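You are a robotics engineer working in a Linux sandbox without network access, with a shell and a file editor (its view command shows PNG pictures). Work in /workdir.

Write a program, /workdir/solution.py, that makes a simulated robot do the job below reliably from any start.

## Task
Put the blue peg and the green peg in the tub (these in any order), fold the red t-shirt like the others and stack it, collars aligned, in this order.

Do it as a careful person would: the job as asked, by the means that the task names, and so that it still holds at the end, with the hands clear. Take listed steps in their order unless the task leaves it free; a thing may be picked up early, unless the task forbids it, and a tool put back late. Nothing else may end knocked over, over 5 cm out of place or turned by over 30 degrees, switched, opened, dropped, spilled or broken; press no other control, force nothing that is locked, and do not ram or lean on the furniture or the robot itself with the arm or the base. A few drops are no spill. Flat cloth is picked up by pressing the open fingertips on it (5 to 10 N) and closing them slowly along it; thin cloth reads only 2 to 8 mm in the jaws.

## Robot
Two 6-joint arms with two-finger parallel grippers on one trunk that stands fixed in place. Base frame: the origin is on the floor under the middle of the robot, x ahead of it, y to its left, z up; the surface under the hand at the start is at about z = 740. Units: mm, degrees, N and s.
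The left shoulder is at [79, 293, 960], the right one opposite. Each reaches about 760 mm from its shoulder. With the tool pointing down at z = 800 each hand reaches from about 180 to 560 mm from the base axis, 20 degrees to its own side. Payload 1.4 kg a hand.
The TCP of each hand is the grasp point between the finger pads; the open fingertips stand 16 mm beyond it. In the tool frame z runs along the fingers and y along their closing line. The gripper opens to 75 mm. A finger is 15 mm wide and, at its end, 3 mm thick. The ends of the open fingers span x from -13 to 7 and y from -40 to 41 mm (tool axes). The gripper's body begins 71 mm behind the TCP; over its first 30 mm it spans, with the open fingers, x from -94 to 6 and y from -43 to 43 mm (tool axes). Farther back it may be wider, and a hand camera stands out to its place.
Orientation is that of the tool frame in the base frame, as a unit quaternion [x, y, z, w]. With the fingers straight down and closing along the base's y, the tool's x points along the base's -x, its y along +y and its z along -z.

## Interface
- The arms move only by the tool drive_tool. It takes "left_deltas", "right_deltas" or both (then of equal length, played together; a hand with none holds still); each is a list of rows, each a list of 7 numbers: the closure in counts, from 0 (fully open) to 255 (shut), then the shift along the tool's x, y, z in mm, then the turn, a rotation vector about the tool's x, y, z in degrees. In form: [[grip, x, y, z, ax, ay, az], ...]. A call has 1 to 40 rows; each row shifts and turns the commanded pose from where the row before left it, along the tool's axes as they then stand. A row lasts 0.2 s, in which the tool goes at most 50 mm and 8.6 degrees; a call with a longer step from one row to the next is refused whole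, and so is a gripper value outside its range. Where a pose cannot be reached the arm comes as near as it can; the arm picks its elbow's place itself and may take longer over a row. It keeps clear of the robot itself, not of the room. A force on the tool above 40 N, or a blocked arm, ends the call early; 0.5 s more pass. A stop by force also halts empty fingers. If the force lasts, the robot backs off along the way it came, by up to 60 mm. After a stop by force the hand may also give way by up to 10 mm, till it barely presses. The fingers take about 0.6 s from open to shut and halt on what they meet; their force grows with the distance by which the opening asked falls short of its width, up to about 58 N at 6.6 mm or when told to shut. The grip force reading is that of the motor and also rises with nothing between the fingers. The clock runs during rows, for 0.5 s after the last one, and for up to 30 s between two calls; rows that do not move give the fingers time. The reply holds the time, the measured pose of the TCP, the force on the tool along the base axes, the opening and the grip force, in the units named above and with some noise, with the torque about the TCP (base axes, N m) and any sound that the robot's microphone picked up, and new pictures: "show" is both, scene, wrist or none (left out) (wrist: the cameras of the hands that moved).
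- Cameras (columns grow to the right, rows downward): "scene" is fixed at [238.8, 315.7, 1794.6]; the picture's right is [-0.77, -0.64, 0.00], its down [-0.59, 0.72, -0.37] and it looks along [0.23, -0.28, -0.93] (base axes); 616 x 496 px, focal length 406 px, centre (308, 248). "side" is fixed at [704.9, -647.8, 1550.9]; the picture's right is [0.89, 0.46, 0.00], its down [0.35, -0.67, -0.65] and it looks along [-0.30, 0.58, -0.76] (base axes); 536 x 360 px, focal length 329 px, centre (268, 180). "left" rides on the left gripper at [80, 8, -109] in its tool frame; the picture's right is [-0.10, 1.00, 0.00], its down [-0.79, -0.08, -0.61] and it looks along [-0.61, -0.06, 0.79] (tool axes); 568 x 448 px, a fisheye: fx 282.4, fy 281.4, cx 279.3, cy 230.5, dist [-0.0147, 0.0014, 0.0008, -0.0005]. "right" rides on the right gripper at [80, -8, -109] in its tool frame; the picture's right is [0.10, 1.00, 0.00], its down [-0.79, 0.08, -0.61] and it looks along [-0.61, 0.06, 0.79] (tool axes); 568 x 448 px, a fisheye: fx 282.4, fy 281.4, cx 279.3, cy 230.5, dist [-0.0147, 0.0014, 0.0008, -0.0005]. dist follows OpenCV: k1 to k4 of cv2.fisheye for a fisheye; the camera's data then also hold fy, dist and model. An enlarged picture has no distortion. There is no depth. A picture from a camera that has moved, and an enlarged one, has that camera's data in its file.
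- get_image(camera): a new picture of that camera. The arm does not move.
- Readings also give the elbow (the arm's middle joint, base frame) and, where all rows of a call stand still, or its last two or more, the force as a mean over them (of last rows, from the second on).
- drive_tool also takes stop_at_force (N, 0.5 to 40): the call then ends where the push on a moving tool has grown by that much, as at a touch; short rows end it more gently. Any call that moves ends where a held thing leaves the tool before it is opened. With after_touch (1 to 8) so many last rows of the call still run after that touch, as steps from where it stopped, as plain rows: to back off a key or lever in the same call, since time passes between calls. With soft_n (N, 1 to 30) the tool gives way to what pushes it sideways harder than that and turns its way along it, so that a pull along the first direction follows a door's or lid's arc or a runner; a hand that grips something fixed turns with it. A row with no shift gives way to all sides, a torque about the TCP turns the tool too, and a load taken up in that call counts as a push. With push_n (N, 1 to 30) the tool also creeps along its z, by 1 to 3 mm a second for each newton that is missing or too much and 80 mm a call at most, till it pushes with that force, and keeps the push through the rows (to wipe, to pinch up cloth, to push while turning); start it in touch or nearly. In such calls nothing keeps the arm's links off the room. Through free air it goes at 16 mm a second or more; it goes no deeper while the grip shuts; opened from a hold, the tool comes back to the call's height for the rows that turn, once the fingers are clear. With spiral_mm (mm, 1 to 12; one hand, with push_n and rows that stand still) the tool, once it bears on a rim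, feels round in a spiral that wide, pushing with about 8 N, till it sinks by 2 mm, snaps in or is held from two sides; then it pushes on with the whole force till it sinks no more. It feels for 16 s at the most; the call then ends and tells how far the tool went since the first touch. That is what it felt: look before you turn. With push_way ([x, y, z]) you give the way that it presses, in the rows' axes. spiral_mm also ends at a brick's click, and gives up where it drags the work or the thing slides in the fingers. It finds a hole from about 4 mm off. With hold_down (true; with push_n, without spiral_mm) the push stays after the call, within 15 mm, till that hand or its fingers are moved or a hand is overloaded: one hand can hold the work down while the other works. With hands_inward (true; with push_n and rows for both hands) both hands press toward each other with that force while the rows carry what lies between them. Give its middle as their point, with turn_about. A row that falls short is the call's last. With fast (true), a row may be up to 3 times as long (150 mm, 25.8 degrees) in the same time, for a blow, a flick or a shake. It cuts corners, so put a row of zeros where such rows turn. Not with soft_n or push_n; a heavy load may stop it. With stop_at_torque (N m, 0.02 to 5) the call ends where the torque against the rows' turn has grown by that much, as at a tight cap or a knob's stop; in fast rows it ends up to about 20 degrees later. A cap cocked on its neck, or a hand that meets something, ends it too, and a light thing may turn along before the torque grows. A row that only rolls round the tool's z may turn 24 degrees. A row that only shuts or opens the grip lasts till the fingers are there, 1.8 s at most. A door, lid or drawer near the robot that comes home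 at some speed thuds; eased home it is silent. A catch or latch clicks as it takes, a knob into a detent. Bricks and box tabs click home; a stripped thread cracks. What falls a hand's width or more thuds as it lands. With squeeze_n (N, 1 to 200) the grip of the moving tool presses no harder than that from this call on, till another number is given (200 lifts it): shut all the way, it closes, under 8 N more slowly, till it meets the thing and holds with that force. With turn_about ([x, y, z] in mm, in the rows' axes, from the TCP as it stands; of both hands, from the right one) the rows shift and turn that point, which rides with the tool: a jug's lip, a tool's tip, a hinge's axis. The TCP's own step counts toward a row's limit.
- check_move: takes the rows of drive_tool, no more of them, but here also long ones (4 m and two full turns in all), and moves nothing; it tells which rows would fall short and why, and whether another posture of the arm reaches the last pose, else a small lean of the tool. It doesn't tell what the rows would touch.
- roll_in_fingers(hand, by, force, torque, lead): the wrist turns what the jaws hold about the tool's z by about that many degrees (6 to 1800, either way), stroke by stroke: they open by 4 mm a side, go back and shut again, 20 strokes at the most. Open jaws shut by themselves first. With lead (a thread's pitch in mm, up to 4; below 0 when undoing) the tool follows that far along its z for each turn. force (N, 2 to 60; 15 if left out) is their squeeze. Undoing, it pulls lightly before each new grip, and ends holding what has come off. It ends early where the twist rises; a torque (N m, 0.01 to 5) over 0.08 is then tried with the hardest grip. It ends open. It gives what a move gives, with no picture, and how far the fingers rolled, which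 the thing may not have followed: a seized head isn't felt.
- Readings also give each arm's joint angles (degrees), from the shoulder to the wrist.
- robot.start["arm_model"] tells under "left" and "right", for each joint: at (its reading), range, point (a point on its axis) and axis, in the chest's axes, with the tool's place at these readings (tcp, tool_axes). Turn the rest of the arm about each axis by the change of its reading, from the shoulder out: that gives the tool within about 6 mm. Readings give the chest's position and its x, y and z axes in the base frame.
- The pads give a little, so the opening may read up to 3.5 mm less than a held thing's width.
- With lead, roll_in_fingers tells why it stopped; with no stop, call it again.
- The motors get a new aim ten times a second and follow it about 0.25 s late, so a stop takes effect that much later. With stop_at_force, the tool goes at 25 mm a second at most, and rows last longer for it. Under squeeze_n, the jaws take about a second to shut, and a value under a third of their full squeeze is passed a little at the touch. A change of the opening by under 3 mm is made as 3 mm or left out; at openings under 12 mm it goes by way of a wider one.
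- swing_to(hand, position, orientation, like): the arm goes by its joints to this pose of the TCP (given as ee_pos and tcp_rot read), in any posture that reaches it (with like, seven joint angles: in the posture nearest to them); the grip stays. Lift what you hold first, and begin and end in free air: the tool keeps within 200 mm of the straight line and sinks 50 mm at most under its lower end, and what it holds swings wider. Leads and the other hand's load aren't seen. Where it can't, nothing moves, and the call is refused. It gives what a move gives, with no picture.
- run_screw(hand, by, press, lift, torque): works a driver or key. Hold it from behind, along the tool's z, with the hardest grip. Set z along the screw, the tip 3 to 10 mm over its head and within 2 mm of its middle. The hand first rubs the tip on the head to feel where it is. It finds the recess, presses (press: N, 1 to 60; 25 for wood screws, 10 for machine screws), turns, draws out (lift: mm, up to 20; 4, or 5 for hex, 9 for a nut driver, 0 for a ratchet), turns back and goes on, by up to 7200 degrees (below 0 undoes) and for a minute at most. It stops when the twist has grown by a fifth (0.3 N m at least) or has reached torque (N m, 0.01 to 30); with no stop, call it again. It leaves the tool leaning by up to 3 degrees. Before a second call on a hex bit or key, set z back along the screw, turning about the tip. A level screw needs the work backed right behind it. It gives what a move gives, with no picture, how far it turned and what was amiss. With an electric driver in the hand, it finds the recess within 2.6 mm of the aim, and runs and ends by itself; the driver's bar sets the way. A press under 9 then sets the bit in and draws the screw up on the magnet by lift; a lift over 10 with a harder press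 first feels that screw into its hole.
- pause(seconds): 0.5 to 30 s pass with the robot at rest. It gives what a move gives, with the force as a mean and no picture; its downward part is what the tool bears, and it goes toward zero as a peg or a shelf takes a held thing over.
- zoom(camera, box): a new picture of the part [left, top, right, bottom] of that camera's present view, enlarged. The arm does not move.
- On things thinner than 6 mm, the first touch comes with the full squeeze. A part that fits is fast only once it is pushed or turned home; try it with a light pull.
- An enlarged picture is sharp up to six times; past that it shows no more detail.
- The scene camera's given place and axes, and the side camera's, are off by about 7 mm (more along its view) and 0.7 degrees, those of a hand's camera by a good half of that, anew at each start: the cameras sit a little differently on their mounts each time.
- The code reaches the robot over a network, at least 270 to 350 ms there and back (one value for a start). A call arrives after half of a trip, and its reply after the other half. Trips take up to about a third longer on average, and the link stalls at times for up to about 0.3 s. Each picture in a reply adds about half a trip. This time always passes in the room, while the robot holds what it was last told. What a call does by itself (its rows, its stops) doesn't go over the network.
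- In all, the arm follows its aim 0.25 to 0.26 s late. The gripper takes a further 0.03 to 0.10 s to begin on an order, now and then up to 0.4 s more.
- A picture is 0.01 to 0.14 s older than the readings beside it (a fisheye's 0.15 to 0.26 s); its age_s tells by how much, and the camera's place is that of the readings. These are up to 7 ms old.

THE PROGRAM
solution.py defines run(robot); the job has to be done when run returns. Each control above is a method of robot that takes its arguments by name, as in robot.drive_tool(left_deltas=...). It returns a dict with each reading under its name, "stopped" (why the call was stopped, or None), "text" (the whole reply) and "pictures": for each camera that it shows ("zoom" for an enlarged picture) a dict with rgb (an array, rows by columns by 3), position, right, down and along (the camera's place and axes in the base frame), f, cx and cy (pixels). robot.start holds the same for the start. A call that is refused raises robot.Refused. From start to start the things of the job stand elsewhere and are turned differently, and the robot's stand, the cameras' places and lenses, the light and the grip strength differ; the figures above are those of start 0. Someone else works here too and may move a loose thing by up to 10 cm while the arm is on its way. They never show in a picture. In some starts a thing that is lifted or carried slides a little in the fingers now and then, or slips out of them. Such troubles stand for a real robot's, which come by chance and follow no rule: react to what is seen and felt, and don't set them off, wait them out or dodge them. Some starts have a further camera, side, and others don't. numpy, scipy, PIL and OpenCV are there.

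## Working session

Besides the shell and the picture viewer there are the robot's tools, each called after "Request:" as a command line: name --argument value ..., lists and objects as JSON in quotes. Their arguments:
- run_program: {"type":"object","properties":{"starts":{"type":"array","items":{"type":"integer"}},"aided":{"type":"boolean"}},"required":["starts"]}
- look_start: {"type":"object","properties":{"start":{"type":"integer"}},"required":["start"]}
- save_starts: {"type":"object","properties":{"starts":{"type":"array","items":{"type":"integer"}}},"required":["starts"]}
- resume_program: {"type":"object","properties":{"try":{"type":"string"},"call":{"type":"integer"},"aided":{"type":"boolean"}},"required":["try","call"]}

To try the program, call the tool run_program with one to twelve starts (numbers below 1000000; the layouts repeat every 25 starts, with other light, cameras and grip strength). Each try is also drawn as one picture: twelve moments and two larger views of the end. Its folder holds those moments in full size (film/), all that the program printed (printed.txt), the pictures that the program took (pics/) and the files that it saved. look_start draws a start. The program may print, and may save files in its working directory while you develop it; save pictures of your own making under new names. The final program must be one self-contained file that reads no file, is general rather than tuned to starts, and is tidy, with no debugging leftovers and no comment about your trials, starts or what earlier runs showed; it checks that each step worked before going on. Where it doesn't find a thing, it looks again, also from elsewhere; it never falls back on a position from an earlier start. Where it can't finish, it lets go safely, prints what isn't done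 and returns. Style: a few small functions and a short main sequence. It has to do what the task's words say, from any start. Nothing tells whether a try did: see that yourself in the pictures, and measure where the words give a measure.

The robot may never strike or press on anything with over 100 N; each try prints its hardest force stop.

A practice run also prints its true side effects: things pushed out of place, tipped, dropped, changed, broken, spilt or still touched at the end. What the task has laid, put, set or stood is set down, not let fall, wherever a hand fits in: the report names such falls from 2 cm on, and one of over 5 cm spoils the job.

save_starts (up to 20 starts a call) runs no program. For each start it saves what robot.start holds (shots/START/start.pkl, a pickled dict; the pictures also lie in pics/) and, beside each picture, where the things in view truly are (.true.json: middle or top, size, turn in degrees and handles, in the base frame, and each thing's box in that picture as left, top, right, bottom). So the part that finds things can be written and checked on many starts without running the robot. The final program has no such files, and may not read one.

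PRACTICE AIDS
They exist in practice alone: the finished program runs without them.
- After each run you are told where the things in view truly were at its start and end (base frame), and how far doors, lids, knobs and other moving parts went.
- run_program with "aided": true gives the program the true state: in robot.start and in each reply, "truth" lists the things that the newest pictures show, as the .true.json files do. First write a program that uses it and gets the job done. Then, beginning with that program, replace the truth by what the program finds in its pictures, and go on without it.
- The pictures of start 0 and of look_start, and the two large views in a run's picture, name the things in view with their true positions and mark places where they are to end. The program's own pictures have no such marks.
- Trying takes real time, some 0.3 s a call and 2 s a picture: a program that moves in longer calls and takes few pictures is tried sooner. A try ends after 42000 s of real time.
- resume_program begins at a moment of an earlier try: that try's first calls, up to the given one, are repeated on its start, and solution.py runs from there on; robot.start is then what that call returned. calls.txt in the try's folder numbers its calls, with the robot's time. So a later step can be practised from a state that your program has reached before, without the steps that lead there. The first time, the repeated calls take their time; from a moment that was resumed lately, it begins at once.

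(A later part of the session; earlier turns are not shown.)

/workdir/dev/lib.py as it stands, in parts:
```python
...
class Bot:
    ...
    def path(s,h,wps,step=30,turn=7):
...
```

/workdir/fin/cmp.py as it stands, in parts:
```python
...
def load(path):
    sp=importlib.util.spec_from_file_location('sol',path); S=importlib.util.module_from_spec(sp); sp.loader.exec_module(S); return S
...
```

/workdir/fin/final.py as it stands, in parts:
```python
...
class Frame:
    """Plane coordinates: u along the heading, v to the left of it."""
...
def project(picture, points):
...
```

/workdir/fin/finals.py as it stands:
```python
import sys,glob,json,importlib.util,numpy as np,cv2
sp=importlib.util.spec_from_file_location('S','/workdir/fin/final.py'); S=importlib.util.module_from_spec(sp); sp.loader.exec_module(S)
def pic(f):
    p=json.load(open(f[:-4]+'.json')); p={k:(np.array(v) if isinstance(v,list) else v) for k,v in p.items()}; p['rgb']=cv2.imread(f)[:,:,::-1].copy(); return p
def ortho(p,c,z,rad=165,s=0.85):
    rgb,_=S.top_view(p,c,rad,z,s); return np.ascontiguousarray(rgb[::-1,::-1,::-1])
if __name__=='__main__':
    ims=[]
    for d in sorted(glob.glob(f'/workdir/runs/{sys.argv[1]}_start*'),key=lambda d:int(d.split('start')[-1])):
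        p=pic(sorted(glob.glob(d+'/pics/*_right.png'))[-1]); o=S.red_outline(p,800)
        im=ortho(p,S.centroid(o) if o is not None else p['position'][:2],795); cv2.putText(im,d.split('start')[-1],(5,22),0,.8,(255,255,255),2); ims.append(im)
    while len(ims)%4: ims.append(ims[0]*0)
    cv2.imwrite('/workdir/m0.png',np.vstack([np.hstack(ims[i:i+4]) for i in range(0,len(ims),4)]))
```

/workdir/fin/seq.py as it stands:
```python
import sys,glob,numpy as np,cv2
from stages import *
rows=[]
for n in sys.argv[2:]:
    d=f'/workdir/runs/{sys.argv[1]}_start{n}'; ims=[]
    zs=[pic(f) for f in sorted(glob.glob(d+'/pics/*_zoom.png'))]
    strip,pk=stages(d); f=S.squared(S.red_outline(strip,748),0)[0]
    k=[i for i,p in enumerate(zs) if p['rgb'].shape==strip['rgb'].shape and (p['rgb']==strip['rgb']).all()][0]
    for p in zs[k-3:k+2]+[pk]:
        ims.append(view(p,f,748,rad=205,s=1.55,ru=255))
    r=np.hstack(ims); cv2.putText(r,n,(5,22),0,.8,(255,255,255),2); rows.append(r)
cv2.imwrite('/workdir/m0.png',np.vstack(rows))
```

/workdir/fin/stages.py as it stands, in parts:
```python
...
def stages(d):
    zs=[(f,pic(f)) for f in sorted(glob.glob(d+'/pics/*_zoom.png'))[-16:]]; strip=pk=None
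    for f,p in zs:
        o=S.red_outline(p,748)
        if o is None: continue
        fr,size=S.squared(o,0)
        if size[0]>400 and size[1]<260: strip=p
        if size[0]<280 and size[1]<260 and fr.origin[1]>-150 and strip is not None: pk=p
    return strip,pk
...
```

Request:
run_program --starts '[272,264,271,269,274,265,266,273,251,258,259,254]'

```text
start 272: the program ran to its end; ended at 448 s after 194 calls; force stops 0; side effects: none; picture: runs/029_start272/film.png
truly, at the start (base frame, mm): blue peg middle [430.0, 264.0, 747.0], turned -144.0 degrees; peg tub top [608.0, -431.0, 744.0], turned -124.0 degrees; green peg middle [561.0, 326.0, 747.0], turned 49.0 degrees; red t-shirt middle [471.0, 24.0, 742.0], its own corners (two of the hem, then the upper outer ends) [[676.0, 222.0, 742.0], [724.0, -108.0, 742.0], [393.0, -242.0, 743.0], [321.0, 257.0, 743.0]], the middle of its top edge [270.0, -5.0, 742.0], 100% lying open; black key stem middle [370.0, 795.0, 764.0], turned -90.0 degrees; brass contact rail middle [435.0, 777.0, 755.0], turned -90.0 degrees; folded yellow t-shirt middle [369.0, -374.0, 771.0], turned -94.0 degrees; black key stem middle [370.0, 830.0, 764.0], turned -90.0 degrees; folded blue t-shirt middle [378.0, -386.0, 750.0], turned -96.0 degrees; black key stem middle [370.0, 865.0, 764.0], turned -90.0 degrees; black key stem middle [370.0, 900.0, 764.0], turned -90.0 degrees
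truly, at the end (base frame, mm): blue peg middle [633.0, -444.0, 753.0], turned -119.0 degrees; peg tub top [608.0, -431.0, 744.0], turned -124.0 degrees; green peg middle [611.0, -434.0, 753.0], turned 65.0 degrees; red t-shirt middle [356.0, -377.0, 794.0], its own corners (two of the hem, then the upper outer ends) [[427.0, -357.0, 797.0], [433.0, -388.0, 792.0], [422.0, -356.0, 801.0], [401.0, -284.0, 788.0]], the middle of its top edge [464.0, -384.0, 783.0], 28% lying open; white test lead middle [312.0, -664.0, 743.0]; red test lead middle [312.0, -766.0, 743.0]; folded yellow t-shirt middle [368.0, -373.0, 771.0], turned -94.0 degrees; white test plug middle [430.0, -640.0, 746.0], turned -90.0 degrees; white test plug middle [430.0, -688.0, 746.0], turned -90.0 degrees; folded blue t-shirt middle [378.0, -385.0, 750.0], turned -96.0 degrees; brass contact rail middle [435.0, 777.0, 755.0], turned -90.0 degrees; red test plug middle [430.0, -742.0, 746.0], turned -90.0 degrees
done: blue peg into the tub
done: green peg into the tub
done: fold the red t-shirt
a size [231. 203.] over [ 6. 12. -4.  2.]
tuck -1 55 12
b size [231. 199.] over [ 6.  7. -4.  3.]
done: stack it neatly

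start 264: the program ran to its end; ended at 470 s after 199 calls; force stops 0; side effects: none; picture: runs/029_start264/film.png
truly, at the start (base frame, mm): blue peg middle [447.0, 382.0, 747.0], turned -128.0 degrees; peg tub top [592.0, -258.0, 744.0], turned -72.0 degrees; green peg middle [313.0, 463.0, 747.0], turned -126.0 degrees; red t-shirt middle [410.0, 142.0, 742.0], its own corners (two of the hem, then the upper outer ends) [[607.0, 348.0, 742.0], [668.0, 20.0, 742.0], [343.0, -127.0, 743.0], [252.0, 369.0, 743.0]], the middle of its top edge [211.0, 105.0, 742.0], 100% lying open; folded yellow t-shirt middle [308.0, -305.0, 771.0], turned -106.0 degrees; folded blue t-shirt middle [315.0, -315.0, 750.0], turned -109.0 degrees; tub middle [592.0, -258.0, 765.0], turned -72.0 degrees
truly, at the end (base frame, mm): blue peg middle [607.0, -248.0, 751.0], turned 97.0 degrees; peg tub top [592.0, -258.0, 744.0], turned -72.0 degrees; green peg middle [601.0, -252.0, 766.0], turned 82.0 degrees; red t-shirt middle [293.0, -302.0, 796.0], its own corners (two of the hem, then the upper outer ends) [[357.0, -309.0, 790.0], [330.0, -295.0, 790.0], [310.0, -257.0, 812.0], [338.0, -319.0, 787.0]], the middle of its top edge [412.0, -326.0, 783.0], 27% lying open; white test lead middle [262.0, -564.0, 743.0]; red test lead middle [262.0, -666.0, 743.0]; white test plug middle [380.0, -588.0, 746.0], turned -90.0 degrees; white test plug middle [380.0, -540.0, 746.0], turned -90.0 degrees; red test plug middle [380.0, -642.0, 746.0], turned -90.0 degrees; red test plug middle [380.0, -690.0, 746.0], turned -90.0 degrees; brown test plug middle [381.0, -744.0, 746.0], turned -90.0 degrees; folded yellow t-shirt middle [308.0, -305.0, 771.0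], turned -106.0 degrees; folded blue t-shirt middle [314.0, -315.0, 750.0], turned -109.0 degrees
done: blue peg into the tub
done: green peg into the tub
done: fold the red t-shirt
a size [229. 198.] over [-1.  4.  3.  6.]
tuck 1 55 6
b size [229. 196.] over [-1.  3.  3.  4.]
done: stack it neatly

start 271: the program ran to its end; ended at 422 s after 184 calls; force stops 0; side effects: none; picture: runs/029_start271/film.png
truly, at the start (base frame, mm): blue peg middle [402.0, 519.0, 747.0], turned 45.0 degrees; peg tub top [629.0, -254.0, 744.0], turned -98.0 degrees; green peg middle [505.0, 484.0, 747.0], turned 111.0 degrees; red t-shirt middle [407.0, 136.0, 742.0], its own corners (two of the hem, then the upper outer ends) [[631.0, 313.0, 742.0], [646.0, -20.0, 742.0], [304.0, -122.0, 743.0], [281.0, 383.0, 743.0]], the middle of its top edge [204.0, 127.0, 742.0], 100% lying open; folded yellow t-shirt middle [354.0, -241.0, 771.0], turned -94.0 degrees; folded blue t-shirt middle [364.0, -253.0, 750.0], turned -97.0 degrees; black key stem middle [370.0, 945.0, 764.0], turned -90.0 degrees; brass contact rail middle [435.0, 927.0, 755.0], turned -90.0 degrees; black key stem middle [370.0, 980.0, 764.0], turned -90.0 degrees
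truly, at the end (base frame, mm): blue peg middle [639.0, -265.0, 751.0], turned 82.0 degrees; peg tub top [629.0, -254.0, 744.0], turned -98.0 degrees; green peg middle [660.0, -267.0, 753.0], turned 79.0 degrees; red t-shirt middle [344.0, -235.0, 794.0], its own corners (two of the hem, then the upper outer ends) [[424.0, -227.0, 792.0], [403.0, -238.0, 791.0], [386.0, -186.0, 799.0], [404.0, -156.0, 784.0]], the middle of its top edge [457.0, -244.0, 783.0], 27% lying open; red test lead middle [312.0, -616.0, 743.0]; white test lead middle [312.0, -514.0, 743.0]; red test plug middle [430.0, -592.0, 746.0], turned -90.0 degrees; white test plug middle [430.0, -538.0, 746.0], turned -90.0 degrees; red test plug middle [430.0, -640.0, 746.0], turned -90.0 degrees; white test plug middle [430.0, -490.0, 746.0], turned -90.0 degrees; brown test plug middle [431.0, -694.0, 746.0], turned -90.0 degrees
done: blue peg into the tub
done: green peg into the tub
done: fold the red t-shirt
a size [225. 197.] over [-3. -3.  2. 12.]
tuck 1 55 12
b size [226. 193.] over [-4. -2.  3.  8.]
done: stack it neatly

start 269: the program ran to its end; ended at 445 s after 196 calls; force stops 0; side effects: none; picture: runs/029_start269/film.png
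truly, at the start (base frame, mm): blue peg middle [393.0, 198.0, 747.0], turned 171.0 degrees; peg tub top [591.0, -418.0, 744.0], turned -65.0 degrees; green peg middle [504.0, 320.0, 747.0], turned -8.0 degrees; red t-shirt middle [406.0, -68.0, 742.0], its own corners (two of the hem, then the upper outer ends) [[612.0, 130.0, 742.0], [659.0, -200.0, 742.0], [328.0, -334.0, 743.0], [257.0, 166.0, 743.0]], the middle of its top edge [205.0, -96.0, 742.0], 100% lying open; folded yellow t-shirt middle [299.0, -457.0, 771.0], turned -73.0 degrees; folded blue t-shirt middle [312.0, -457.0, 750.0], turned -76.0 degrees; tub middle [591.0, -418.0, 765.0], turned -65.0 degrees
truly, at the end (base frame, mm): blue peg middle [604.0, -410.0, 751.0], turned 104.0 degrees; peg tub top [591.0, -418.0, 744.0], turned -65.0 degrees; green peg middle [571.0, -417.0, 753.0], turned 89.0 degrees; red t-shirt middle [296.0, -462.0, 793.0], its own corners (two of the hem, then the upper outer ends) [[357.0, -393.0, 790.0], [359.0, -476.0, 790.0], [372.0, -471.0, 789.0], [347.0, -486.0, 800.0]], the middle of its top edge [412.0, -431.0, 781.0], 31% lying open; white test lead middle [262.0, -714.0, 743.0]; folded yellow t-shirt middle [299.0, -457.0, 771.0], turned -73.0 degrees; black key stem middle [320.0, 745.0, 764.0], turned -90.0 degrees; folded blue t-shirt middle [312.0, -457.0, 750.0], turned -76.0 degrees; black key stem middle [320.0, 780.0, 764.0], turned -90.0 degrees; red test lead middle [262.0, -816.0, 743.0]; black key stem middle [320.0, 815.0, 764.0], turned -90.0 degrees; brass contact rail middle [385.0, 727.0, 755.0], turned -90.0 degrees; white test plug middle [380.0, -690.0, 746.0], turned -90.0 degrees; black key stem middle [320.0, 850.0, 764.0], turned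 -90.0 degrees; white test plug middle [380.0, -738.0, 746.0], turned -90.0 degrees; red test plug middle [380.0, -792.0, 746.0], turned -90.0 degrees
done: blue peg into the tub
done: green peg into the tub
done: fold the red t-shirt
a size [233. 206.] over [-7. 11. 13.  5.]
no reach 1 -20
tuck -1 55 11
tuck -1 -20 6
b size [233. 206.] over [-8. 11. 14.  5.]
done: stack it neatly

start 274: the program ran to its end; ended at 472 s after 219 calls; force stops 0; side effects: none; picture: runs/029_start274/film.png
truly, at the start (base frame, mm): blue peg middle [250.0, 436.0, 747.0], turned 176.0 degrees; peg tub top [609.0, -269.0, 744.0], turned -85.0 degrees; green peg middle [409.0, 460.0, 747.0], turned -31.0 degrees; red t-shirt middle [420.0, 102.0, 742.0], its own corners (two of the hem, then the upper outer ends) [[653.0, 266.0, 742.0], [650.0, -67.0, 742.0], [302.0, -149.0, 743.0], [308.0, 356.0, 743.0]], the middle of its top edge [217.0, 104.0, 742.0], 100% lying open; black key stem middle [320.0, 895.0, 764.0], turned -90.0 degrees; brass contact rail middle [385.0, 877.0, 755.0], turned -90.0 degrees; black key stem middle [320.0, 930.0, 764.0], turned -90.0 degrees; black key stem middle [320.0, 965.0, 764.0], turned -90.0 degrees; folded yellow t-shirt middle [287.0, -355.0, 771.0], turned -99.0 degrees; black key stem middle [320.0, 1000.0, 764.0], turned -90.0 degrees; folded blue t-shirt middle [296.0, -370.0, 750.0], turned -101.0 degrees
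truly, at the end (base frame, mm): blue peg middle [627.0, -263.0, 751.0], turned -102.0 degrees; peg tub top [609.0, -269.0, 744.0], turned -85.0 degrees; green peg middle [621.0, -268.0, 766.0], turned 95.0 degrees; red t-shirt middle [377.0, 94.0, 755.0], its own corners (two of the hem, then the upper outer ends) [[450.0, 89.0, 755.0], [430.0, 96.0, 750.0], [402.0, 134.0, 762.0], [427.0, 176.0, 744.0]], the middle of its top edge [492.0, 81.0, 742.0], 27% lying open; white test lead middle [262.0, -564.0, 743.0]; red test lead middle [262.0, -666.0, 743.0]; white test plug middle [380.0, -588.0, 746.0], turned -90.0 degrees; red test plug middle [380.0, -642.0, 746.0], turned -90.0 degrees; white test plug middle [380.0, -540.0, 746.0], turned -90.0 degrees; folded yellow t-shirt middle [287.0, -355.0, 771.0], turned -99.0 degrees; red test plug middle [380.0, -690.0, 746.0], turned -90.0 degrees; folded blue t-shirt middle [296.0, -370.0, 750.0], turned -101.0 degrees; brown test plug middle [381.0, -744.0, 746.0], turned -90.0 degrees
done: blue peg into the tub
done: green peg into the tub
done: fold the red t-shirt
trouble: a hand fell short of its way
trouble: a hand fell short of its way
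trouble: a hand fell short of its way
trouble: the red t-shirt is not on the pile
not done: stack it neatly

start 265: the program ran to its end; ended at 460 s after 197 calls; force stops 0; side effects: none; picture: runs/029_start265/film.png
truly, at the start (base frame, mm): blue peg middle [489.0, 326.0, 747.0], turned 152.0 degrees; peg tub top [617.0, -341.0, 744.0], turned -93.0 degrees; green peg middle [564.0, 201.0, 747.0], turned -34.0 degrees; red t-shirt middle [475.0, -46.0, 742.0], its own corners (two of the hem, then the upper outer ends) [[705.0, 123.0, 742.0], [708.0, -210.0, 742.0], [363.0, -300.0, 743.0], [358.0, 205.0, 743.0]], the middle of its top edge [272.0, -48.0, 742.0], 100% lying open; black key stem middle [370.0, 745.0, 764.0], turned -90.0 degrees; brass contact rail middle [435.0, 727.0, 755.0], turned -90.0 degrees; folded yellow t-shirt middle [341.0, -475.0, 771.0], turned -103.0 degrees; black key stem middle [370.0, 780.0, 764.0], turned -90.0 degrees; folded blue t-shirt middle [349.0, -487.0, 750.0], turned -106.0 degrees; tub middle [617.0, -341.0, 765.0], turned -93.0 degrees; black key stem middle [370.0, 815.0, 764.0], turned -90.0 degrees
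truly, at the end (base frame, mm): blue peg middle [623.0, -337.0, 751.0], turned -105.0 degrees; peg tub top [617.0, -341.0, 744.0], turned -93.0 degrees; green peg middle [643.0, -350.0, 753.0], turned 79.0 degrees; red t-shirt middle [325.0, -476.0, 794.0], its own corners (two of the hem, then the upper outer ends) [[393.0, -476.0, 787.0], [381.0, -520.0, 786.0], [343.0, -563.0, 791.0], [344.0, -516.0, 804.0]], the middle of its top edge [447.0, -489.0, 783.0], 29% lying open; white test lead middle [312.0, -714.0, 743.0]; folded yellow t-shirt middle [340.0, -473.0, 771.0], turned -104.0 degrees; folded blue t-shirt middle [348.0, -485.0, 750.0], turned -106.0 degrees; black key stem middle [370.0, 745.0, 764.0], turned -90.0 degrees; red test lead middle [312.0, -816.0, 743.0]; black key stem middle [370.0, 780.0, 764.0], turned -90.0 degrees; white test plug middle [430.0, -690.0, 746.0], turned -90.0 degrees; black key stem middle [370.0, 815.0, 764.0], turned -90.0 degrees; white test plug middle [430.0, -738.0, 746.0], turned -90.0 degrees; brass contact rail middle [435.0, 727.0, 755.0], turned -90.0 degrees; red test plug middle [430.0, -792.0, 746.0], turned -90.0 degrees; red test plug middle [430.0, -840.0, 746.0], turned -90.0 degrees
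done: blue peg into the tub
done: green peg into the tub
done: fold the red t-shirt
a size [231. 200.] over [1. 6. 3. 6.]
tuck 1 55 6
tuck -1 55 6
trouble: the right hand cannot reach [ 397. -422.  848.]
not done: stack it neatly

start 266: the program ran to its end; ended at 461 s after 202 calls; force stops 0; side effects: none; picture: runs/029_start266/film.png
truly, at the start (base frame, mm): blue peg middle [354.0, 276.0, 747.0], turned -125.0 degrees; peg tub top [645.0, -387.0, 744.0], turned -99.0 degrees; green peg middle [455.0, 241.0, 747.0], turned 87.0 degrees; red t-shirt middle [456.0, -66.0, 742.0], its own corners (two of the hem, then the upper outer ends) [[664.0, 129.0, 742.0], [707.0, -201.0, 742.0], [374.0, -331.0, 743.0], [310.0, 170.0, 743.0]], the middle of its top edge [255.0, -92.0, 742.0], 100% lying open; folded yellow t-shirt middle [337.0, -460.0, 771.0], turned -76.0 degrees; folded blue t-shirt middle [350.0, -459.0, 750.0], turned -79.0 degrees; tub middle [645.0, -387.0, 765.0], turned -99.0 degrees
truly, at the end (base frame, mm): blue peg middle [662.0, -406.0, 751.0], turned -98.0 degrees; peg tub top [645.0, -387.0, 744.0], turned -99.0 degrees; green peg middle [669.0, -393.0, 766.0], turned 75.0 degrees; red t-shirt middle [336.0, -459.0, 793.0], its own corners (two of the hem, then the upper outer ends) [[395.0, -405.0, 788.0], [408.0, -489.0, 791.0], [418.0, -489.0, 782.0], [347.0, -475.0, 796.0]], the middle of its top edge [449.0, -414.0, 776.0], 30% lying open; white test lead middle [312.0, -714.0, 743.0]; folded yellow t-shirt middle [337.0, -460.0, 771.0], turned -76.0 degrees; folded blue t-shirt middle [350.0, -459.0, 750.0], turned -79.0 degrees; red test lead middle [312.0, -816.0, 743.0]; white test plug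 middle [430.0, -690.0, 746.0], turned -90.0 degrees; white test plug middle [430.0, -738.0, 746.0], turned -90.0 degrees; red test plug middle [430.0, -792.0, 746.0], turned -90.0 degrees
done: blue peg into the tub
done: green peg into the tub
done: fold the red t-shirt
a size [227. 202.] over [-6.  3.  8. 10.]
tuck 1 55 10
tuck 1 -20 9
b size [228. 199.] over [-6.  5. 10.  5.]
done: stack it neatly

start 273: the program ran to its end; ended at 467 s after 199 calls; force stops 0; side effects: none; picture: runs/029_start273/film.png
truly, at the start (base frame, mm): blue peg middle [280.0, 345.0, 747.0], turned 109.0 degrees; peg tub top [630.0, -328.0, 744.0], turned -129.0 degrees; green peg middle [563.0, 330.0, 747.0], turned -130.0 degrees; red t-shirt middle [455.0, -7.0, 742.0], its own corners (two of the hem, then the upper outer ends) [[658.0, 193.0, 742.0], [709.0, -136.0, 742.0], [380.0, -274.0, 743.0], [303.0, 225.0, 743.0]], the middle of its top edge [255.0, -38.0, 742.0], 100% lying open; black key stem middle [370.0, 795.0, 764.0], turned -90.0 degrees; brass contact rail middle [435.0, 777.0, 755.0], turned -90.0 degrees; black key stem middle [370.0, 830.0, 764.0], turned -90.0 degrees; black key stem middle [370.0, 865.0, 764.0], turned -90.0 degrees; black key stem middle [370.0, 900.0, 764.0], turned -90.0 degrees; folded yellow t-shirt middle [332.0, -420.0, 771.0], turned -101.0 degrees; folded blue t-shirt middle [340.0, -434.0, 750.0], turned -103.0 degrees
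truly, at the end (base frame, mm): blue peg middle [646.0, -345.0, 751.0], turned 48.0 degrees; peg tub top [630.0, -328.0, 744.0], turned -129.0 degrees; green peg middle [629.0, -328.0, 751.0], turned -129.0 degrees; red t-shirt middle [317.0, -415.0, 793.0], its own corners (two of the hem, then the upper outer ends) [[378.0, -413.0, 786.0], [367.0, -450.0, 792.0], [374.0, -393.0, 802.0], [384.0, -332.0, 785.0]], the middle of its top edge [438.0, -438.0, 783.0], 30% lying open; white test lead middle [312.0, -664.0, 743.0]; folded yellow t-shirt middle [332.0, -418.0, 771.0], turned -100.0 degrees; red test lead middle [312.0, -766.0, 743.0]; folded blue t-shirt middle [340.0, -432.0, 750.0], turned -103.0 degrees; black key stem middle [370.0, 795.0, 764.0], turned -90.0 degrees; white test plug middle [430.0, -640.0, 746.0], turned -90.0 degrees; white test plug middle [430.0, -688.0, 746.0], turned -90.0 degrees; black key stem middle [370.0, 830.0, 764.0], turned -90.0 degrees; red test plug middle [430.0, -742.0, 746.0], turned -90.0 degrees; brass contact rail middle [435.0, 777.0, 755.0], turned -90.0 degrees; black key stem middle [370.0, 865.0, 764.0], turned -90.0 degrees; red test plug middle [430.0, -790.0, 746.0], turned -90.0 degrees
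done: blue peg into the tub
done: green peg into the tub
done: fold the red t-shirt
a size [234. 198.] over [6. 6. 4. 4.]
tuck -1 55 6
b size [235. 198.] over [7. 6. 4. 4.]
done: stack it neatly

start 251: the program ran to its end; ended at 436 s after 194 calls; force stops 0; side effects: none; picture: runs/029_start251/film.png
truly, at the start (base frame, mm): blue peg middle [649.0, 306.0, 747.0], turned 142.0 degrees; peg tub top [574.0, -357.0, 744.0], turned -56.0 degrees; green peg middle [241.0, 252.0, 747.0], turned -48.0 degrees; red t-shirt middle [401.0, -35.0, 742.0], its own corners (two of the hem, then the upper outer ends) [[621.0, 146.0, 742.0], [643.0, -186.0, 742.0], [303.0, -295.0, 743.0], [269.0, 209.0, 743.0]], the middle of its top edge [199.0, -49.0, 742.0], 100% lying open; black key stem middle [320.0, 745.0, 764.0], turned -90.0 degrees; brass contact rail middle [385.0, 727.0, 755.0], turned -90.0 degrees; black key stem middle [320.0, 780.0, 764.0], turned -90.0 degrees; black key stem middle [320.0, 815.0, 764.0], turned -90.0 degrees; folded yellow t-shirt middle [276.0, -421.0, 771.0], turned -91.0 degrees; folded blue t-shirt middle [287.0, -430.0, 750.0], turned -93.0 degrees; black key stem middle [320.0, 850.0, 764.0], turned -90.0 degrees; tub middle [574.0, -357.0, 765.0], turned -56.0 degrees
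truly, at the end (base frame, mm): blue peg middle [586.0, -353.0, 751.0], turned -67.0 degrees; peg tub top [574.0, -357.0, 744.0], turned -56.0 degrees; green peg middle [582.0, -343.0, 766.0], turned 97.0 degrees; red t-shirt middle [280.0, -422.0, 793.0], its own corners (two of the hem, then the upper outer ends) [[354.0, -393.0, 787.0], [335.0, -444.0, 793.0], [342.0, -482.0, 794.0], [319.0, -347.0, 790.0]], the middle of its top edge [397.0, -422.0, 780.0], 28% lying open; white test lead middle [262.0, -714.0, 743.0]; folded yellow t-shirt middle [276.0, -419.0, 771.0], turned -90.0 degrees; folded blue t-shirt middle [286.0, -428.0, 750.0], turned -93.0 degrees; black key stem middle [320.0, 745.0, 764.0], turned -90.0 degrees; red test lead middle [262.0, -816.0, 743.0]; white test plug middle [380.0, -690.0, 746.0], turned -90.0 degrees; brass contact rail middle [385.0, 727.0, 755.0], turned -90.0 degrees; white test plug middle [380.0, -738.0, 746.0], turned -90.0 degrees; red test plug middle [380.0, -792.0, 746.0], turned -90.0 degrees; red test plug middle [380.0, -840.0, 746.0], turned -90.0 degrees
done: blue peg into the tub
done: green peg into the tub
done: fold the red t-shirt
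a size [226. 187.] over [-12.   0.  12.   1.]
done: stack it neatly

start 258: the program ran to its end; ended at 442 s after 194 calls; force stops 0; side effects: none; picture: runs/029_start258/film.png
truly, at the start (base frame, mm): blue peg middle [493.0, 428.0, 747.0], turned 6.0 degrees; peg tub top [552.0, -446.0, 744.0], turned -110.0 degrees; green peg middle [461.0, 305.0, 747.0], turned -68.0 degrees; red t-shirt middle [426.0, -4.0, 742.0], its own corners (two of the hem, then the upper outer ends) [[647.0, 176.0, 742.0], [667.0, -156.0, 742.0], [327.0, -263.0, 743.0], [296.0, 240.0, 743.0]], the middle of its top edge [223.0, -17.0, 742.0], 100% lying open; folded yellow t-shirt middle [291.0, -449.0, 771.0], turned -78.0 degrees; folded blue t-shirt middle [305.0, -448.0, 750.0], turned -80.0 degrees
truly, at the end (base frame, mm): blue peg middle [556.0, -457.0, 751.0], turned -96.0 degrees; peg tub top [552.0, -446.0, 744.0], turned -110.0 degrees; green peg middle [555.0, -451.0, 766.0], turned -97.0 degrees; red t-shirt middle [298.0, -442.0, 795.0], its own corners (two of the hem, then the upper outer ends) [[336.0, -410.0, 787.0], [429.0, -418.0, 784.0], [298.0, -413.0, 811.0], [306.0, -353.0, 801.0]], the middle of its top edge [401.0, -437.0, 800.0], 26% lying open; white test lead middle [262.0, -664.0, 743.0]; folded yellow t-shirt middle [292.0, -451.0, 771.0], turned -78.0 degrees; folded blue t-shirt middle [305.0, -448.0, 750.0], turned -80.0 degrees; red test lead middle [262.0, -766.0, 743.0]; white test plug middle [380.0, -640.0, 746.0], turned -90.0 degrees; white test plug middle [380.0, -688.0, 746.0], turned -90.0 degrees; red test plug middle [380.0, -742.0, 746.0], turned -90.0 degrees; red test plug middle [380.0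, -790.0, 746.0], turned -90.0 degrees; brown test plug middle [381.0, -844.0, 746.0], turned -90.0 degrees
done: blue peg into the tub
done: green peg into the tub
done: fold the red t-shirt
a size [230. 203.] over [-25.   3.  25.   9.]
tuck 1 55 9
no reach 1 -20
b size [229. 199.] over [-26.   5.  25.   4.]
done: stack it neatly

start 259: the program ran to its end; ended at 448 s after 202 calls; force stops 0; side effects: none; picture: runs/029_start259/film.png
truly, at the start (base frame, mm): blue peg middle [570.0, 273.0, 747.0], turned -163.0 degrees; peg tub top [615.0, -415.0, 744.0], turned -60.0 degrees; green peg middle [419.0, 371.0, 747.0], turned 84.0 degrees; red t-shirt middle [446.0, 11.0, 742.0], its own corners (two of the hem, then the upper outer ends) [[680.0, 174.0, 742.0], [675.0, -159.0, 742.0], [327.0, -239.0, 743.0], [335.0, 265.0, 743.0]], the middle of its top edge [243.0, 14.0, 742.0], 100% lying open; black key stem middle [370.0, 795.0, 764.0], turned -90.0 degrees; brass contact rail middle [435.0, 777.0, 755.0], turned -90.0 degrees; black key stem middle [370.0, 830.0, 764.0], turned -90.0 degrees; black key stem middle [370.0, 865.0, 764.0], turned -90.0 degrees; black key stem middle [370.0, 900.0, 764.0], turned -90.0 degrees; folded yellow t-shirt middle [311.0, -453.0, 771.0], turned -92.0 degrees
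truly, at the end (base frame, mm): blue peg middle [634.0, -406.0, 751.0], turned 97.0 degrees; peg tub top [615.0, -415.0, 744.0], turned -60.0 degrees; green peg middle [610.0, -415.0, 751.0], turned -85.0 degrees; red t-shirt middle [274.0, -444.0, 793.0], its own corners (two of the hem, then the upper outer ends) [[355.0, -426.0, 790.0], [336.0, -467.0, 791.0], [319.0, -408.0, 805.0], [360.0, -390.0, 791.0]], the middle of its top edge [374.0, -481.0, 783.0], 27% lying open; white test lead middle [312.0, -664.0, 743.0]; folded yellow t-shirt middle [311.0, -451.0, 771.0], turned -91.0 degrees; folded blue t-shirt middle [321.0, -461.0, 750.0], turned -94.0 degrees; red test lead middle [312.0, -766.0, 743.0]; black key stem middle [370.0, 795.0, 764.0], turned -90.0 degrees; white test plug middle [430.0, -640.0, 746.0], turned -90.0 degrees; black key stem middle [370.0, 830.0, 764.0], turned -90.0 degrees; white test plug middle [430.0, -688.0, 746.0], turned -90.0 degrees; black key stem middle [370.0, 865.0, 764.0], turned -90.0 degrees; red test plug middle [430.0, -742.0, 746.0], turned -90.0 degrees; brass contact rail middle [435.0, 777.0, 755.0], turned -90.0 degrees
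done: blue peg into the tub
done: green peg into the tub
done: fold the red t-shirt
a size [246. 201.] over [ 41.   8. -21.   7.]
tuck -1 55 5
tuck -1 -20 8
b size [246. 197.] over [ 41.   4. -20.   7.]
done: stack it neatly

start 254: the program ran to its end; ended at 448 s after 196 calls; force stops 0; side effects: none; picture: runs/029_start254/film.png
truly, at the start (base frame, mm): blue peg middle [359.0, 389.0, 747.0], turned 166.0 degrees; peg tub top [543.0, -225.0, 744.0], turned -98.0 degrees; green peg middle [628.0, 434.0, 747.0], turned 84.0 degrees; red t-shirt middle [408.0, 96.0, 742.0], its own corners (two of the hem, then the upper outer ends) [[624.0, 283.0, 742.0], [653.0, -49.0, 742.0], [316.0, -165.0, 743.0], [271.0, 338.0, 743.0]], the middle of its top edge [206.0, 78.0, 742.0], 100% lying open; folded yellow t-shirt middle [289.0, -352.0, 771.0], turned -80.0 degrees; tub middle [543.0, -225.0, 765.0], turned -98.0 degrees; folded blue t-shirt middle [302.0, -351.0, 750.0], turned -83.0 degrees
truly, at the end (base frame, mm): blue peg middle [549.0, -227.0, 751.0], turned 80.0 degrees; peg tub top [543.0, -225.0, 744.0], turned -98.0 degrees; green peg middle [542.0, -225.0, 766.0], turned 83.0 degrees; red t-shirt middle [276.0, -356.0, 795.0], its own corners (two of the hem, then the upper outer ends) [[336.0, -353.0, 789.0], [329.0, -354.0, 790.0], [308.0, -302.0, 809.0], [271.0, -303.0, 783.0]], the middle of its top edge [395.0, -339.0, 783.0], 26% lying open; white test lead middle [262.0, -564.0, 743.0]; red test lead middle [262.0, -666.0, 743.0]; white test plug middle [380.0, -588.0, 746.0], turned -90.0 degrees; white test plug middle [380.0, -540.0, 746.0], turned -90.0 degrees; folded yellow t-shirt middle [285.0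, -353.0, 771.0], turned -79.0 degrees; red test plug middle [380.0, -642.0, 746.0], turned -90.0 degrees; red test plug middle [380.0, -690.0, 746.0], turned -90.0 degrees; folded blue t-shirt middle [301.0, -353.0, 750.0], turned -83.0 degrees; brown test plug middle [381.0, -744.0, 746.0], turned -90.0 degrees
done: blue peg into the tub
done: green peg into the tub
done: fold the red t-shirt
a size [230. 191.] over [-4.  6.  7. -4.]
tuck -1 55 6
tuck -1 -20 5
b size [231. 186.] over [-3.  4.  8. -7.]
done: stack it neatly
```

```bash
cd /workdir/fin; cp final.py ../solution.py; cat > tops.py <<'E'
import sys,glob,pickle,os,numpy as np,cv2
from finals import S
ims=[]
for d in sorted(glob.glob(f'/workdir/runs/{sys.argv[1]}_start*'),key=lambda d:int(d.split('start')[-1])):
  for tag in sys.argv[2]:
    if not os.path.exists(f'{d}/top_{tag}.pkl'): continue
    t=pickle.load(open(f'{d}/top_{tag}.pkl','rb')); p=t['picture']; f=S.Frame(*t['frame'])
    k=np.arange(165,-165,-.85); X=f.origin+np.dstack(np.meshgrid(k,k,indexing='ij'))@f.axes
    im=cv2.remap(np.ascontiguousarray(p['rgb']),S.project(p,np.dstack([X,np.full(X.shape[:2],796)])).astype(np.float32),None,1)[:,:,::-1].copy()
    im=np.clip(im*(190/np.percentile(im[100:290,100:290,2],90)),0,255).astype(np.uint8)
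    h=np.array([94.5,114.5]); cv2.rectangle(im,tuple(((165-h)/.85).astype(int)),tuple(((165+h)/.85).astype(int)),(0,255,255),1); cv2.putText(im,d.split('start')[-1]+tag,(5,22),0,.8,(255,255,255),2); ims.append(im)
while len(ims)%4: ims.append(ims[0]*0)
cv2.imwrite('/workdir/m0.png',np.vstack([np.hstack(ims[i:i+4]) for i in range(0,len(ims),4)]))
E
python3 tops.py 029 a; tail -80 ../runs/029_start274/calls.txt | tr '\n' ';'
```

```text
140 345.4 s drive_tool;141 347.6 s swing_to;142 348.0 s zoom;143 348.6 s zoom;144 349.2 s zoom;145 351.3 s swing_to;146 355.2 s drive_tool;147 357.2 s swing_to;148 357.6 s zoom;149 358.2 s zoom;150 358.8 s zoom;151 361.0 s swing_to;152 363.4 s swing_to;153 367.3 s drive_tool;154 369.6 s drive_tool;155 370.7 s drive_tool;156 371.8 s swing_to;157 373.1 s swing_to;158 375.0 s drive_tool;159 376.3 s drive_tool;160 377.5 s drive_tool;161 378.6 s drive_tool;162 380.0 s drive_tool;163 381.9 s swing_to;164 383.9 s drive_tool;165 385.0 s drive_tool;166 386.2 s drive_tool;167 387.5 s drive_tool;168 389.9 s swing_to;169 390.3 s zoom;170 390.8 s zoom;171 392.9 s swing_to;172 396.8 s drive_tool;173 398.8 s swing_to;174 399.2 s zoom;175 399.9 s zoom;176 400.5 s zoom;177 402.8 s swing_to;178 405.2 s swing_to;179 409.7 s drive_tool;180 412.2 s drive_tool;181 413.4 s swing_to;182 414.6 s swing_to;183 416.5 s drive_tool;184 417.6 s drive_tool;185 418.7 s drive_tool;186 419.9 s drive_tool;187 421.1 s drive_tool;188 423.0 s swing_to;189 424.9 s drive_tool;190 426.1 s drive_tool;191 427.3 s drive_tool;192 429.8 s swing_to;193 430.2 s zoom;194 430.8 s zoom;195 432.9 s swing_to;196 436.9 s drive_tool;197 438.8 s swing_to;198 439.2 s zoom;199 439.9 s zoom;200 440.5 s zoom;201 442.7 s swing_to;202 445.2 s swing_to;203 449.3 s drive_tool;204 451.8 s drive_tool;205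 453.0 s drive_tool;206 454.1 s swing_to;207 455.4 s swing_to;208 457.2 s drive_tool;209 458.4 s drive_tool;210 459.4 s drive_tool;211 460.5 s drive_tool;212 461.8 s drive_tool;213 463.7 s swing_to;214 465.6 s drive_tool;215 466.8 s drive_tool;216 467.9 s drive_tool;217 469.3 s drive_tool;218 471.6 s swing_to;219 472.0 s zoom;
```

View /workdir/m0.png

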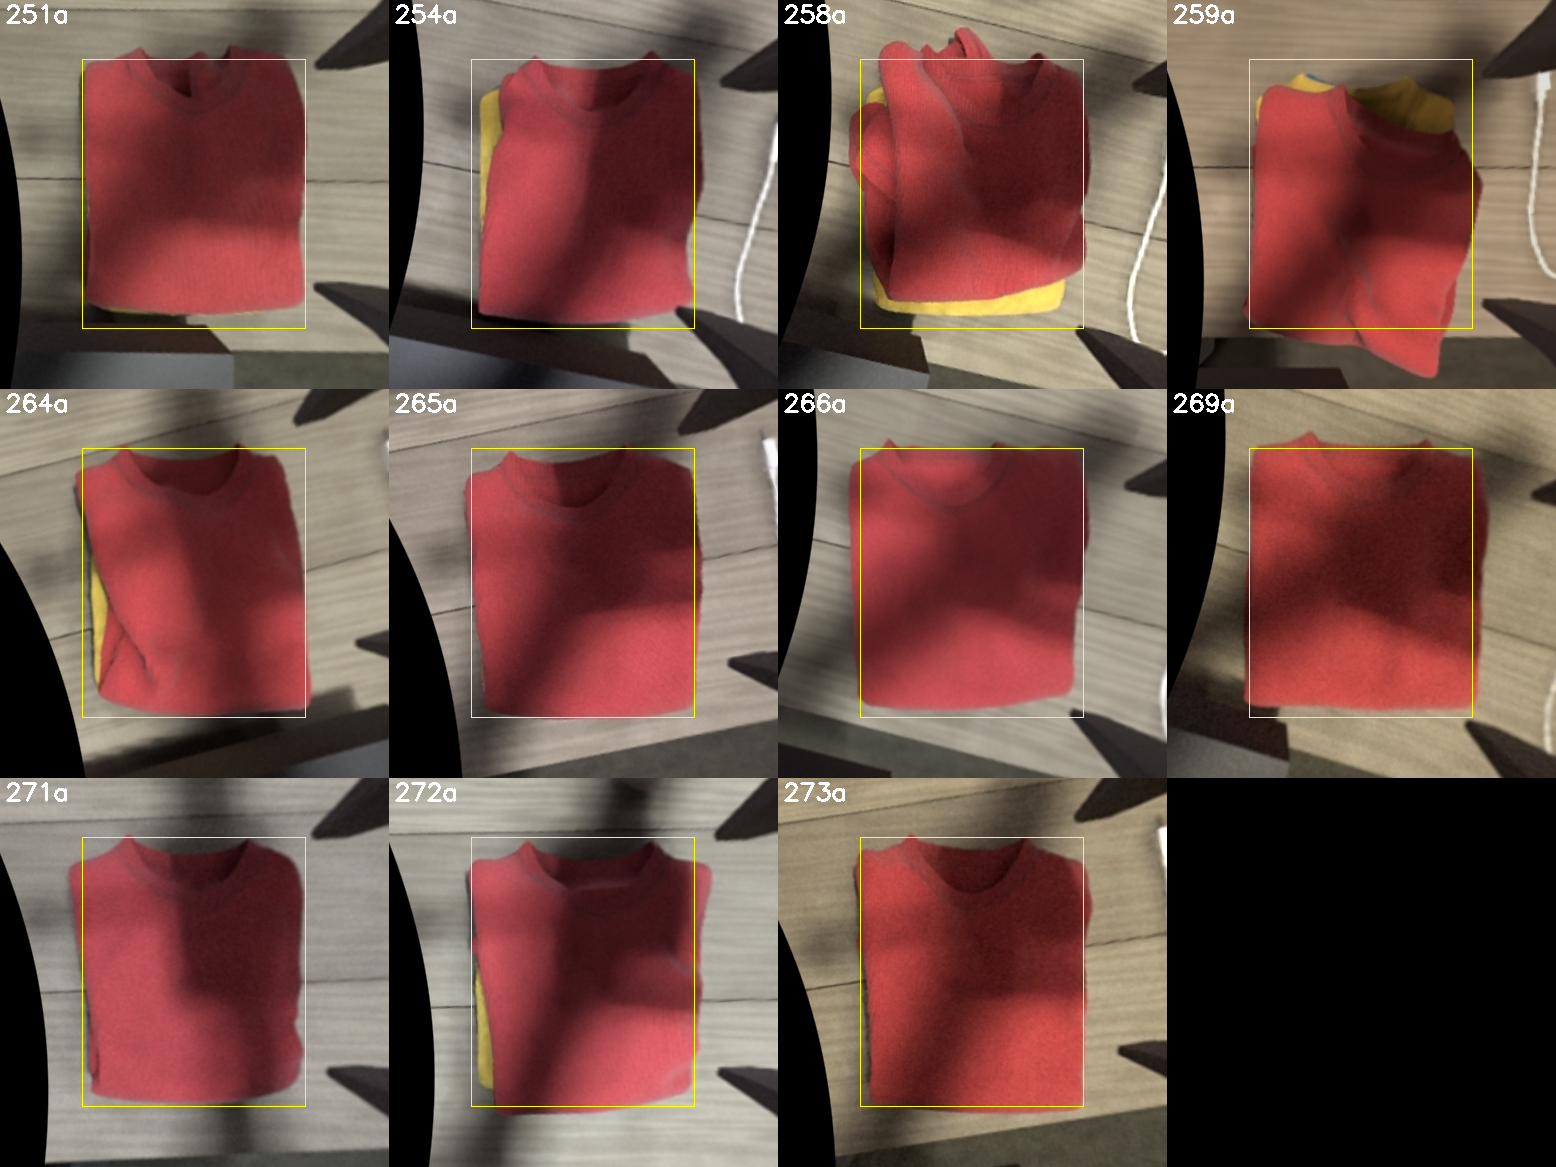

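```bash
cd /workdir/fin; python3 seq.py 029 258 259 264 274 2>&1 | tail -3
```

```text
    red, light = redness(picture["rgb"]) > 0.24, channels(picture["rgb"])[0]
                         ~~~~~~~^^^^^^^
TypeError: 'NoneType' object is not subscriptable
```

View /workdir/m0.png

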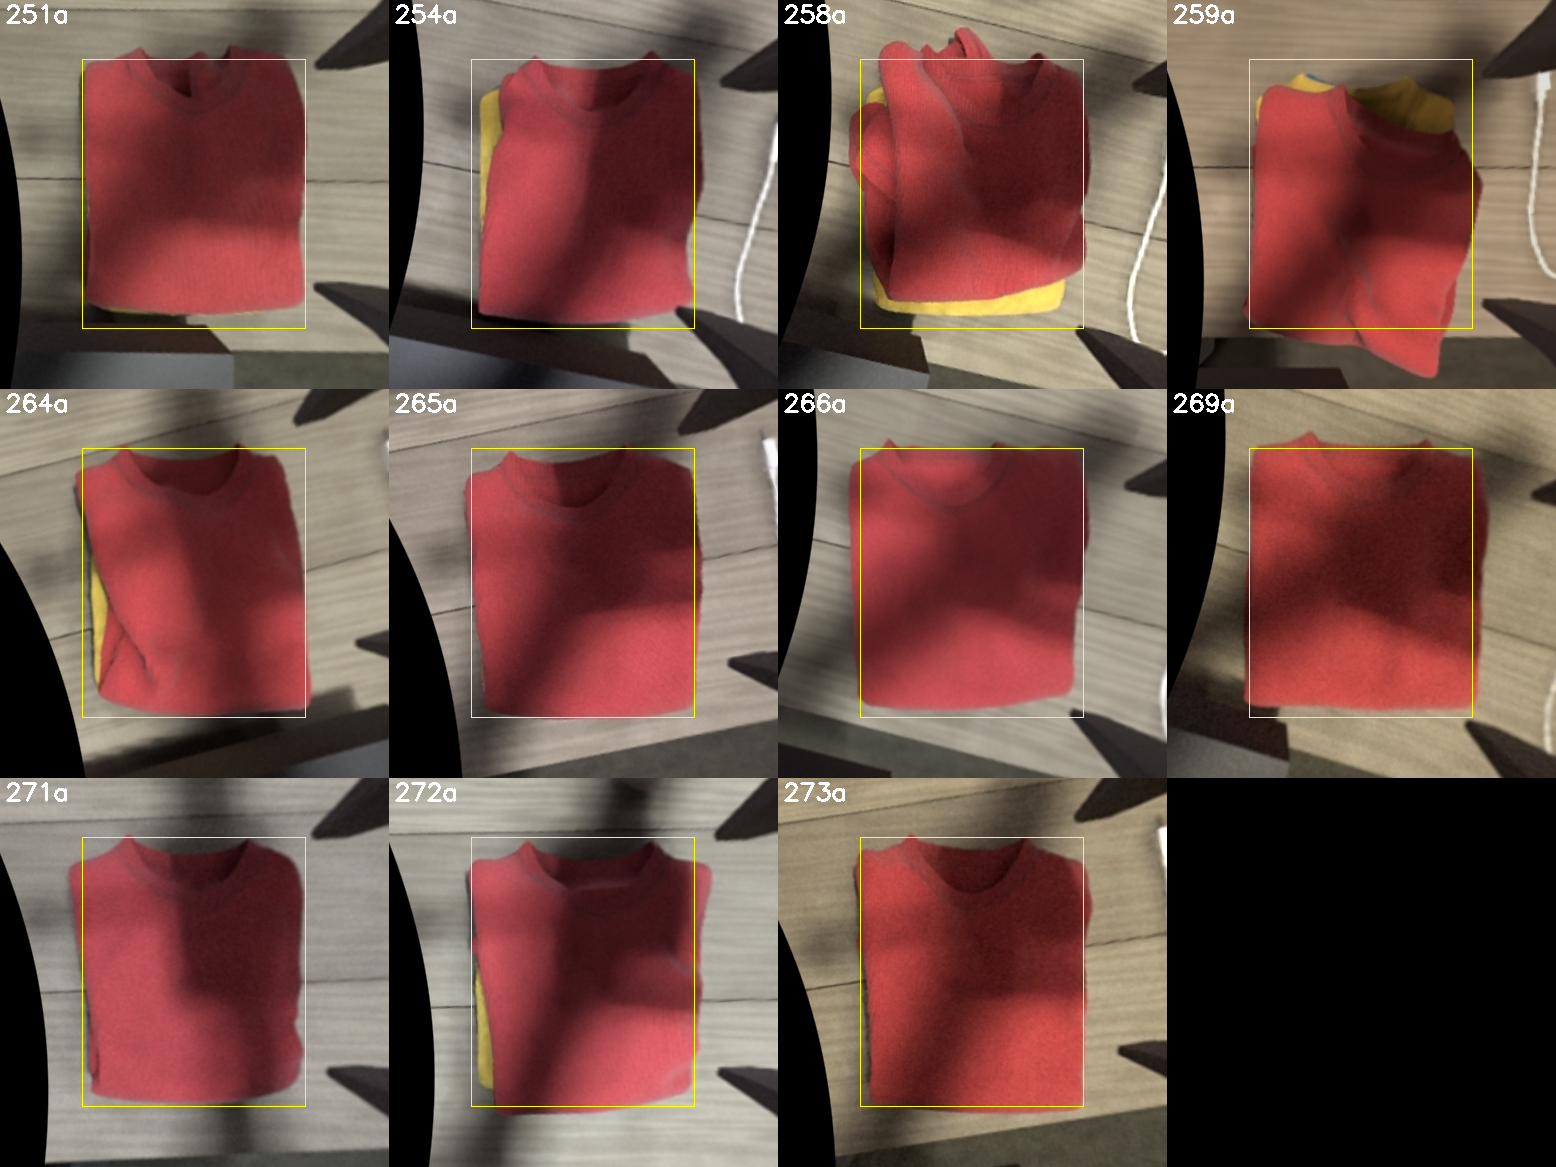

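```bash
cd /workdir/fin; sed -i 's/\[-16:\]\]; strip=pk=None/[-30:]]; strip=pk=None/' stages.py; sed -i 's/for p in zs\[k-3:k+2\]+\[pk\]:/for p in zs[k-2:k+2]+[zs[k+3],pk]:/' seq.py; python3 seq.py 029 258 259 264 274 2>&1 | tail -3; for s in 258 259 264; do tail -75 ../runs/029_start$s/calls.txt | awk '{printf "%s:%s%s ",$1,substr($4,1,2),int($2)}'; echo; done
```

```text
120:dr283 121:sw285 122:zo286 123:sw288 124:sw290 125:dr294 126:dr295 127:dr298 128:dr301 129:dr302 130:dr305 131:zo305 132:dr310 133:dr312 134:dr314 135:sw316 136:sw318 137:zo318 138:zo319 139:zo319 140:sw321 141:dr324 142:sw326 143:zo326 144:zo327 145:zo327 146:sw331 147:sw333 148:dr337 149:dr339 150:dr343 151:dr345 152:dr353 153:dr358 154:dr359 155:dr364 156:dr367 157:dr370 158:dr372 159:sw375 160:sw376 161:zo376 162:sw378 163:dr381 164:dr383 165:dr385 166:dr386 167:dr388 168:dr390 169:dr391 170:dr393 171:dr395 172:dr396 173:dr398 174:dr400 175:dr401 176:dr403 177:dr405 178:dr406 179:dr409 180:dr410 181:dr411 182:sw413 183:sw414 184:dr417 185:sw419 186:sw421 187:dr427 188:dr430 189:dr432 190:dr433 191:sw435 192:sw437 193:dr440 194:sw441 
128:dr295 129:dr298 130:zo298 131:dr302 132:dr305 133:dr306 134:sw308 135:sw310 136:zo310 137:zo311 138:sw313 139:dr321 140:dr322 141:sw324 142:zo325 143:zo325 144:zo326 145:sw327 146:dr330 147:sw332 148:zo332 149:zo333 150:zo333 151:sw336 152:sw338 153:dr342 154:dr344 155:dr348 156:dr350 157:dr359 158:dr364 159:dr366 160:dr369 161:dr371 162:dr374 163:dr376 164:sw378 165:sw380 166:zo380 167:sw382 168:dr384 169:dr386 170:dr387 171:dr389 172:dr391 173:dr393 174:dr394 175:dr396 176:dr398 177:dr399 178:dr401 179:dr403 180:dr404 181:dr406 182:dr408 183:dr409 184:dr411 185:dr413 186:dr414 187:sw415 188:sw417 189:dr420 190:sw422 191:sw423 192:dr427 193:dr429 194:dr432 195:dr434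 196:dr437 197:dr439 198:dr440 199:sw441 200:sw443 201:dr446 202:sw447 
125:dr306 126:dr308 127:dr311 128:dr313 129:dr316 130:zo316 131:dr320 132:dr323 133:dr325 134:sw327 135:sw329 136:zo329 137:zo330 138:sw333 139:dr340 140:dr341 141:sw343 142:zo344 143:zo344 144:zo345 145:sw347 146:dr351 147:sw353 148:zo354 149:zo354 150:zo355 151:sw357 152:sw359 153:dr363 154:dr365 155:dr369 156:dr372 157:dr379 158:dr384 159:dr386 160:dr390 161:dr391 162:dr395 163:dr396 164:sw399 165:sw400 166:zo401 167:sw403 168:dr405 169:dr407 170:dr409 171:dr410 172:dr412 173:dr414 174:dr415 175:dr418 176:dr419 177:dr421 178:dr423 179:dr425 180:dr426 181:dr428 182:dr430 183:dr432 184:dr434 185:dr436 186:dr437 187:sw439 188:sw441 189:dr445 190:sw447 191:sw449 192:dr453 193:dr456 194:dr458 195:dr459 196:sw461 197:sw463 198:dr468 199:sw470 
```

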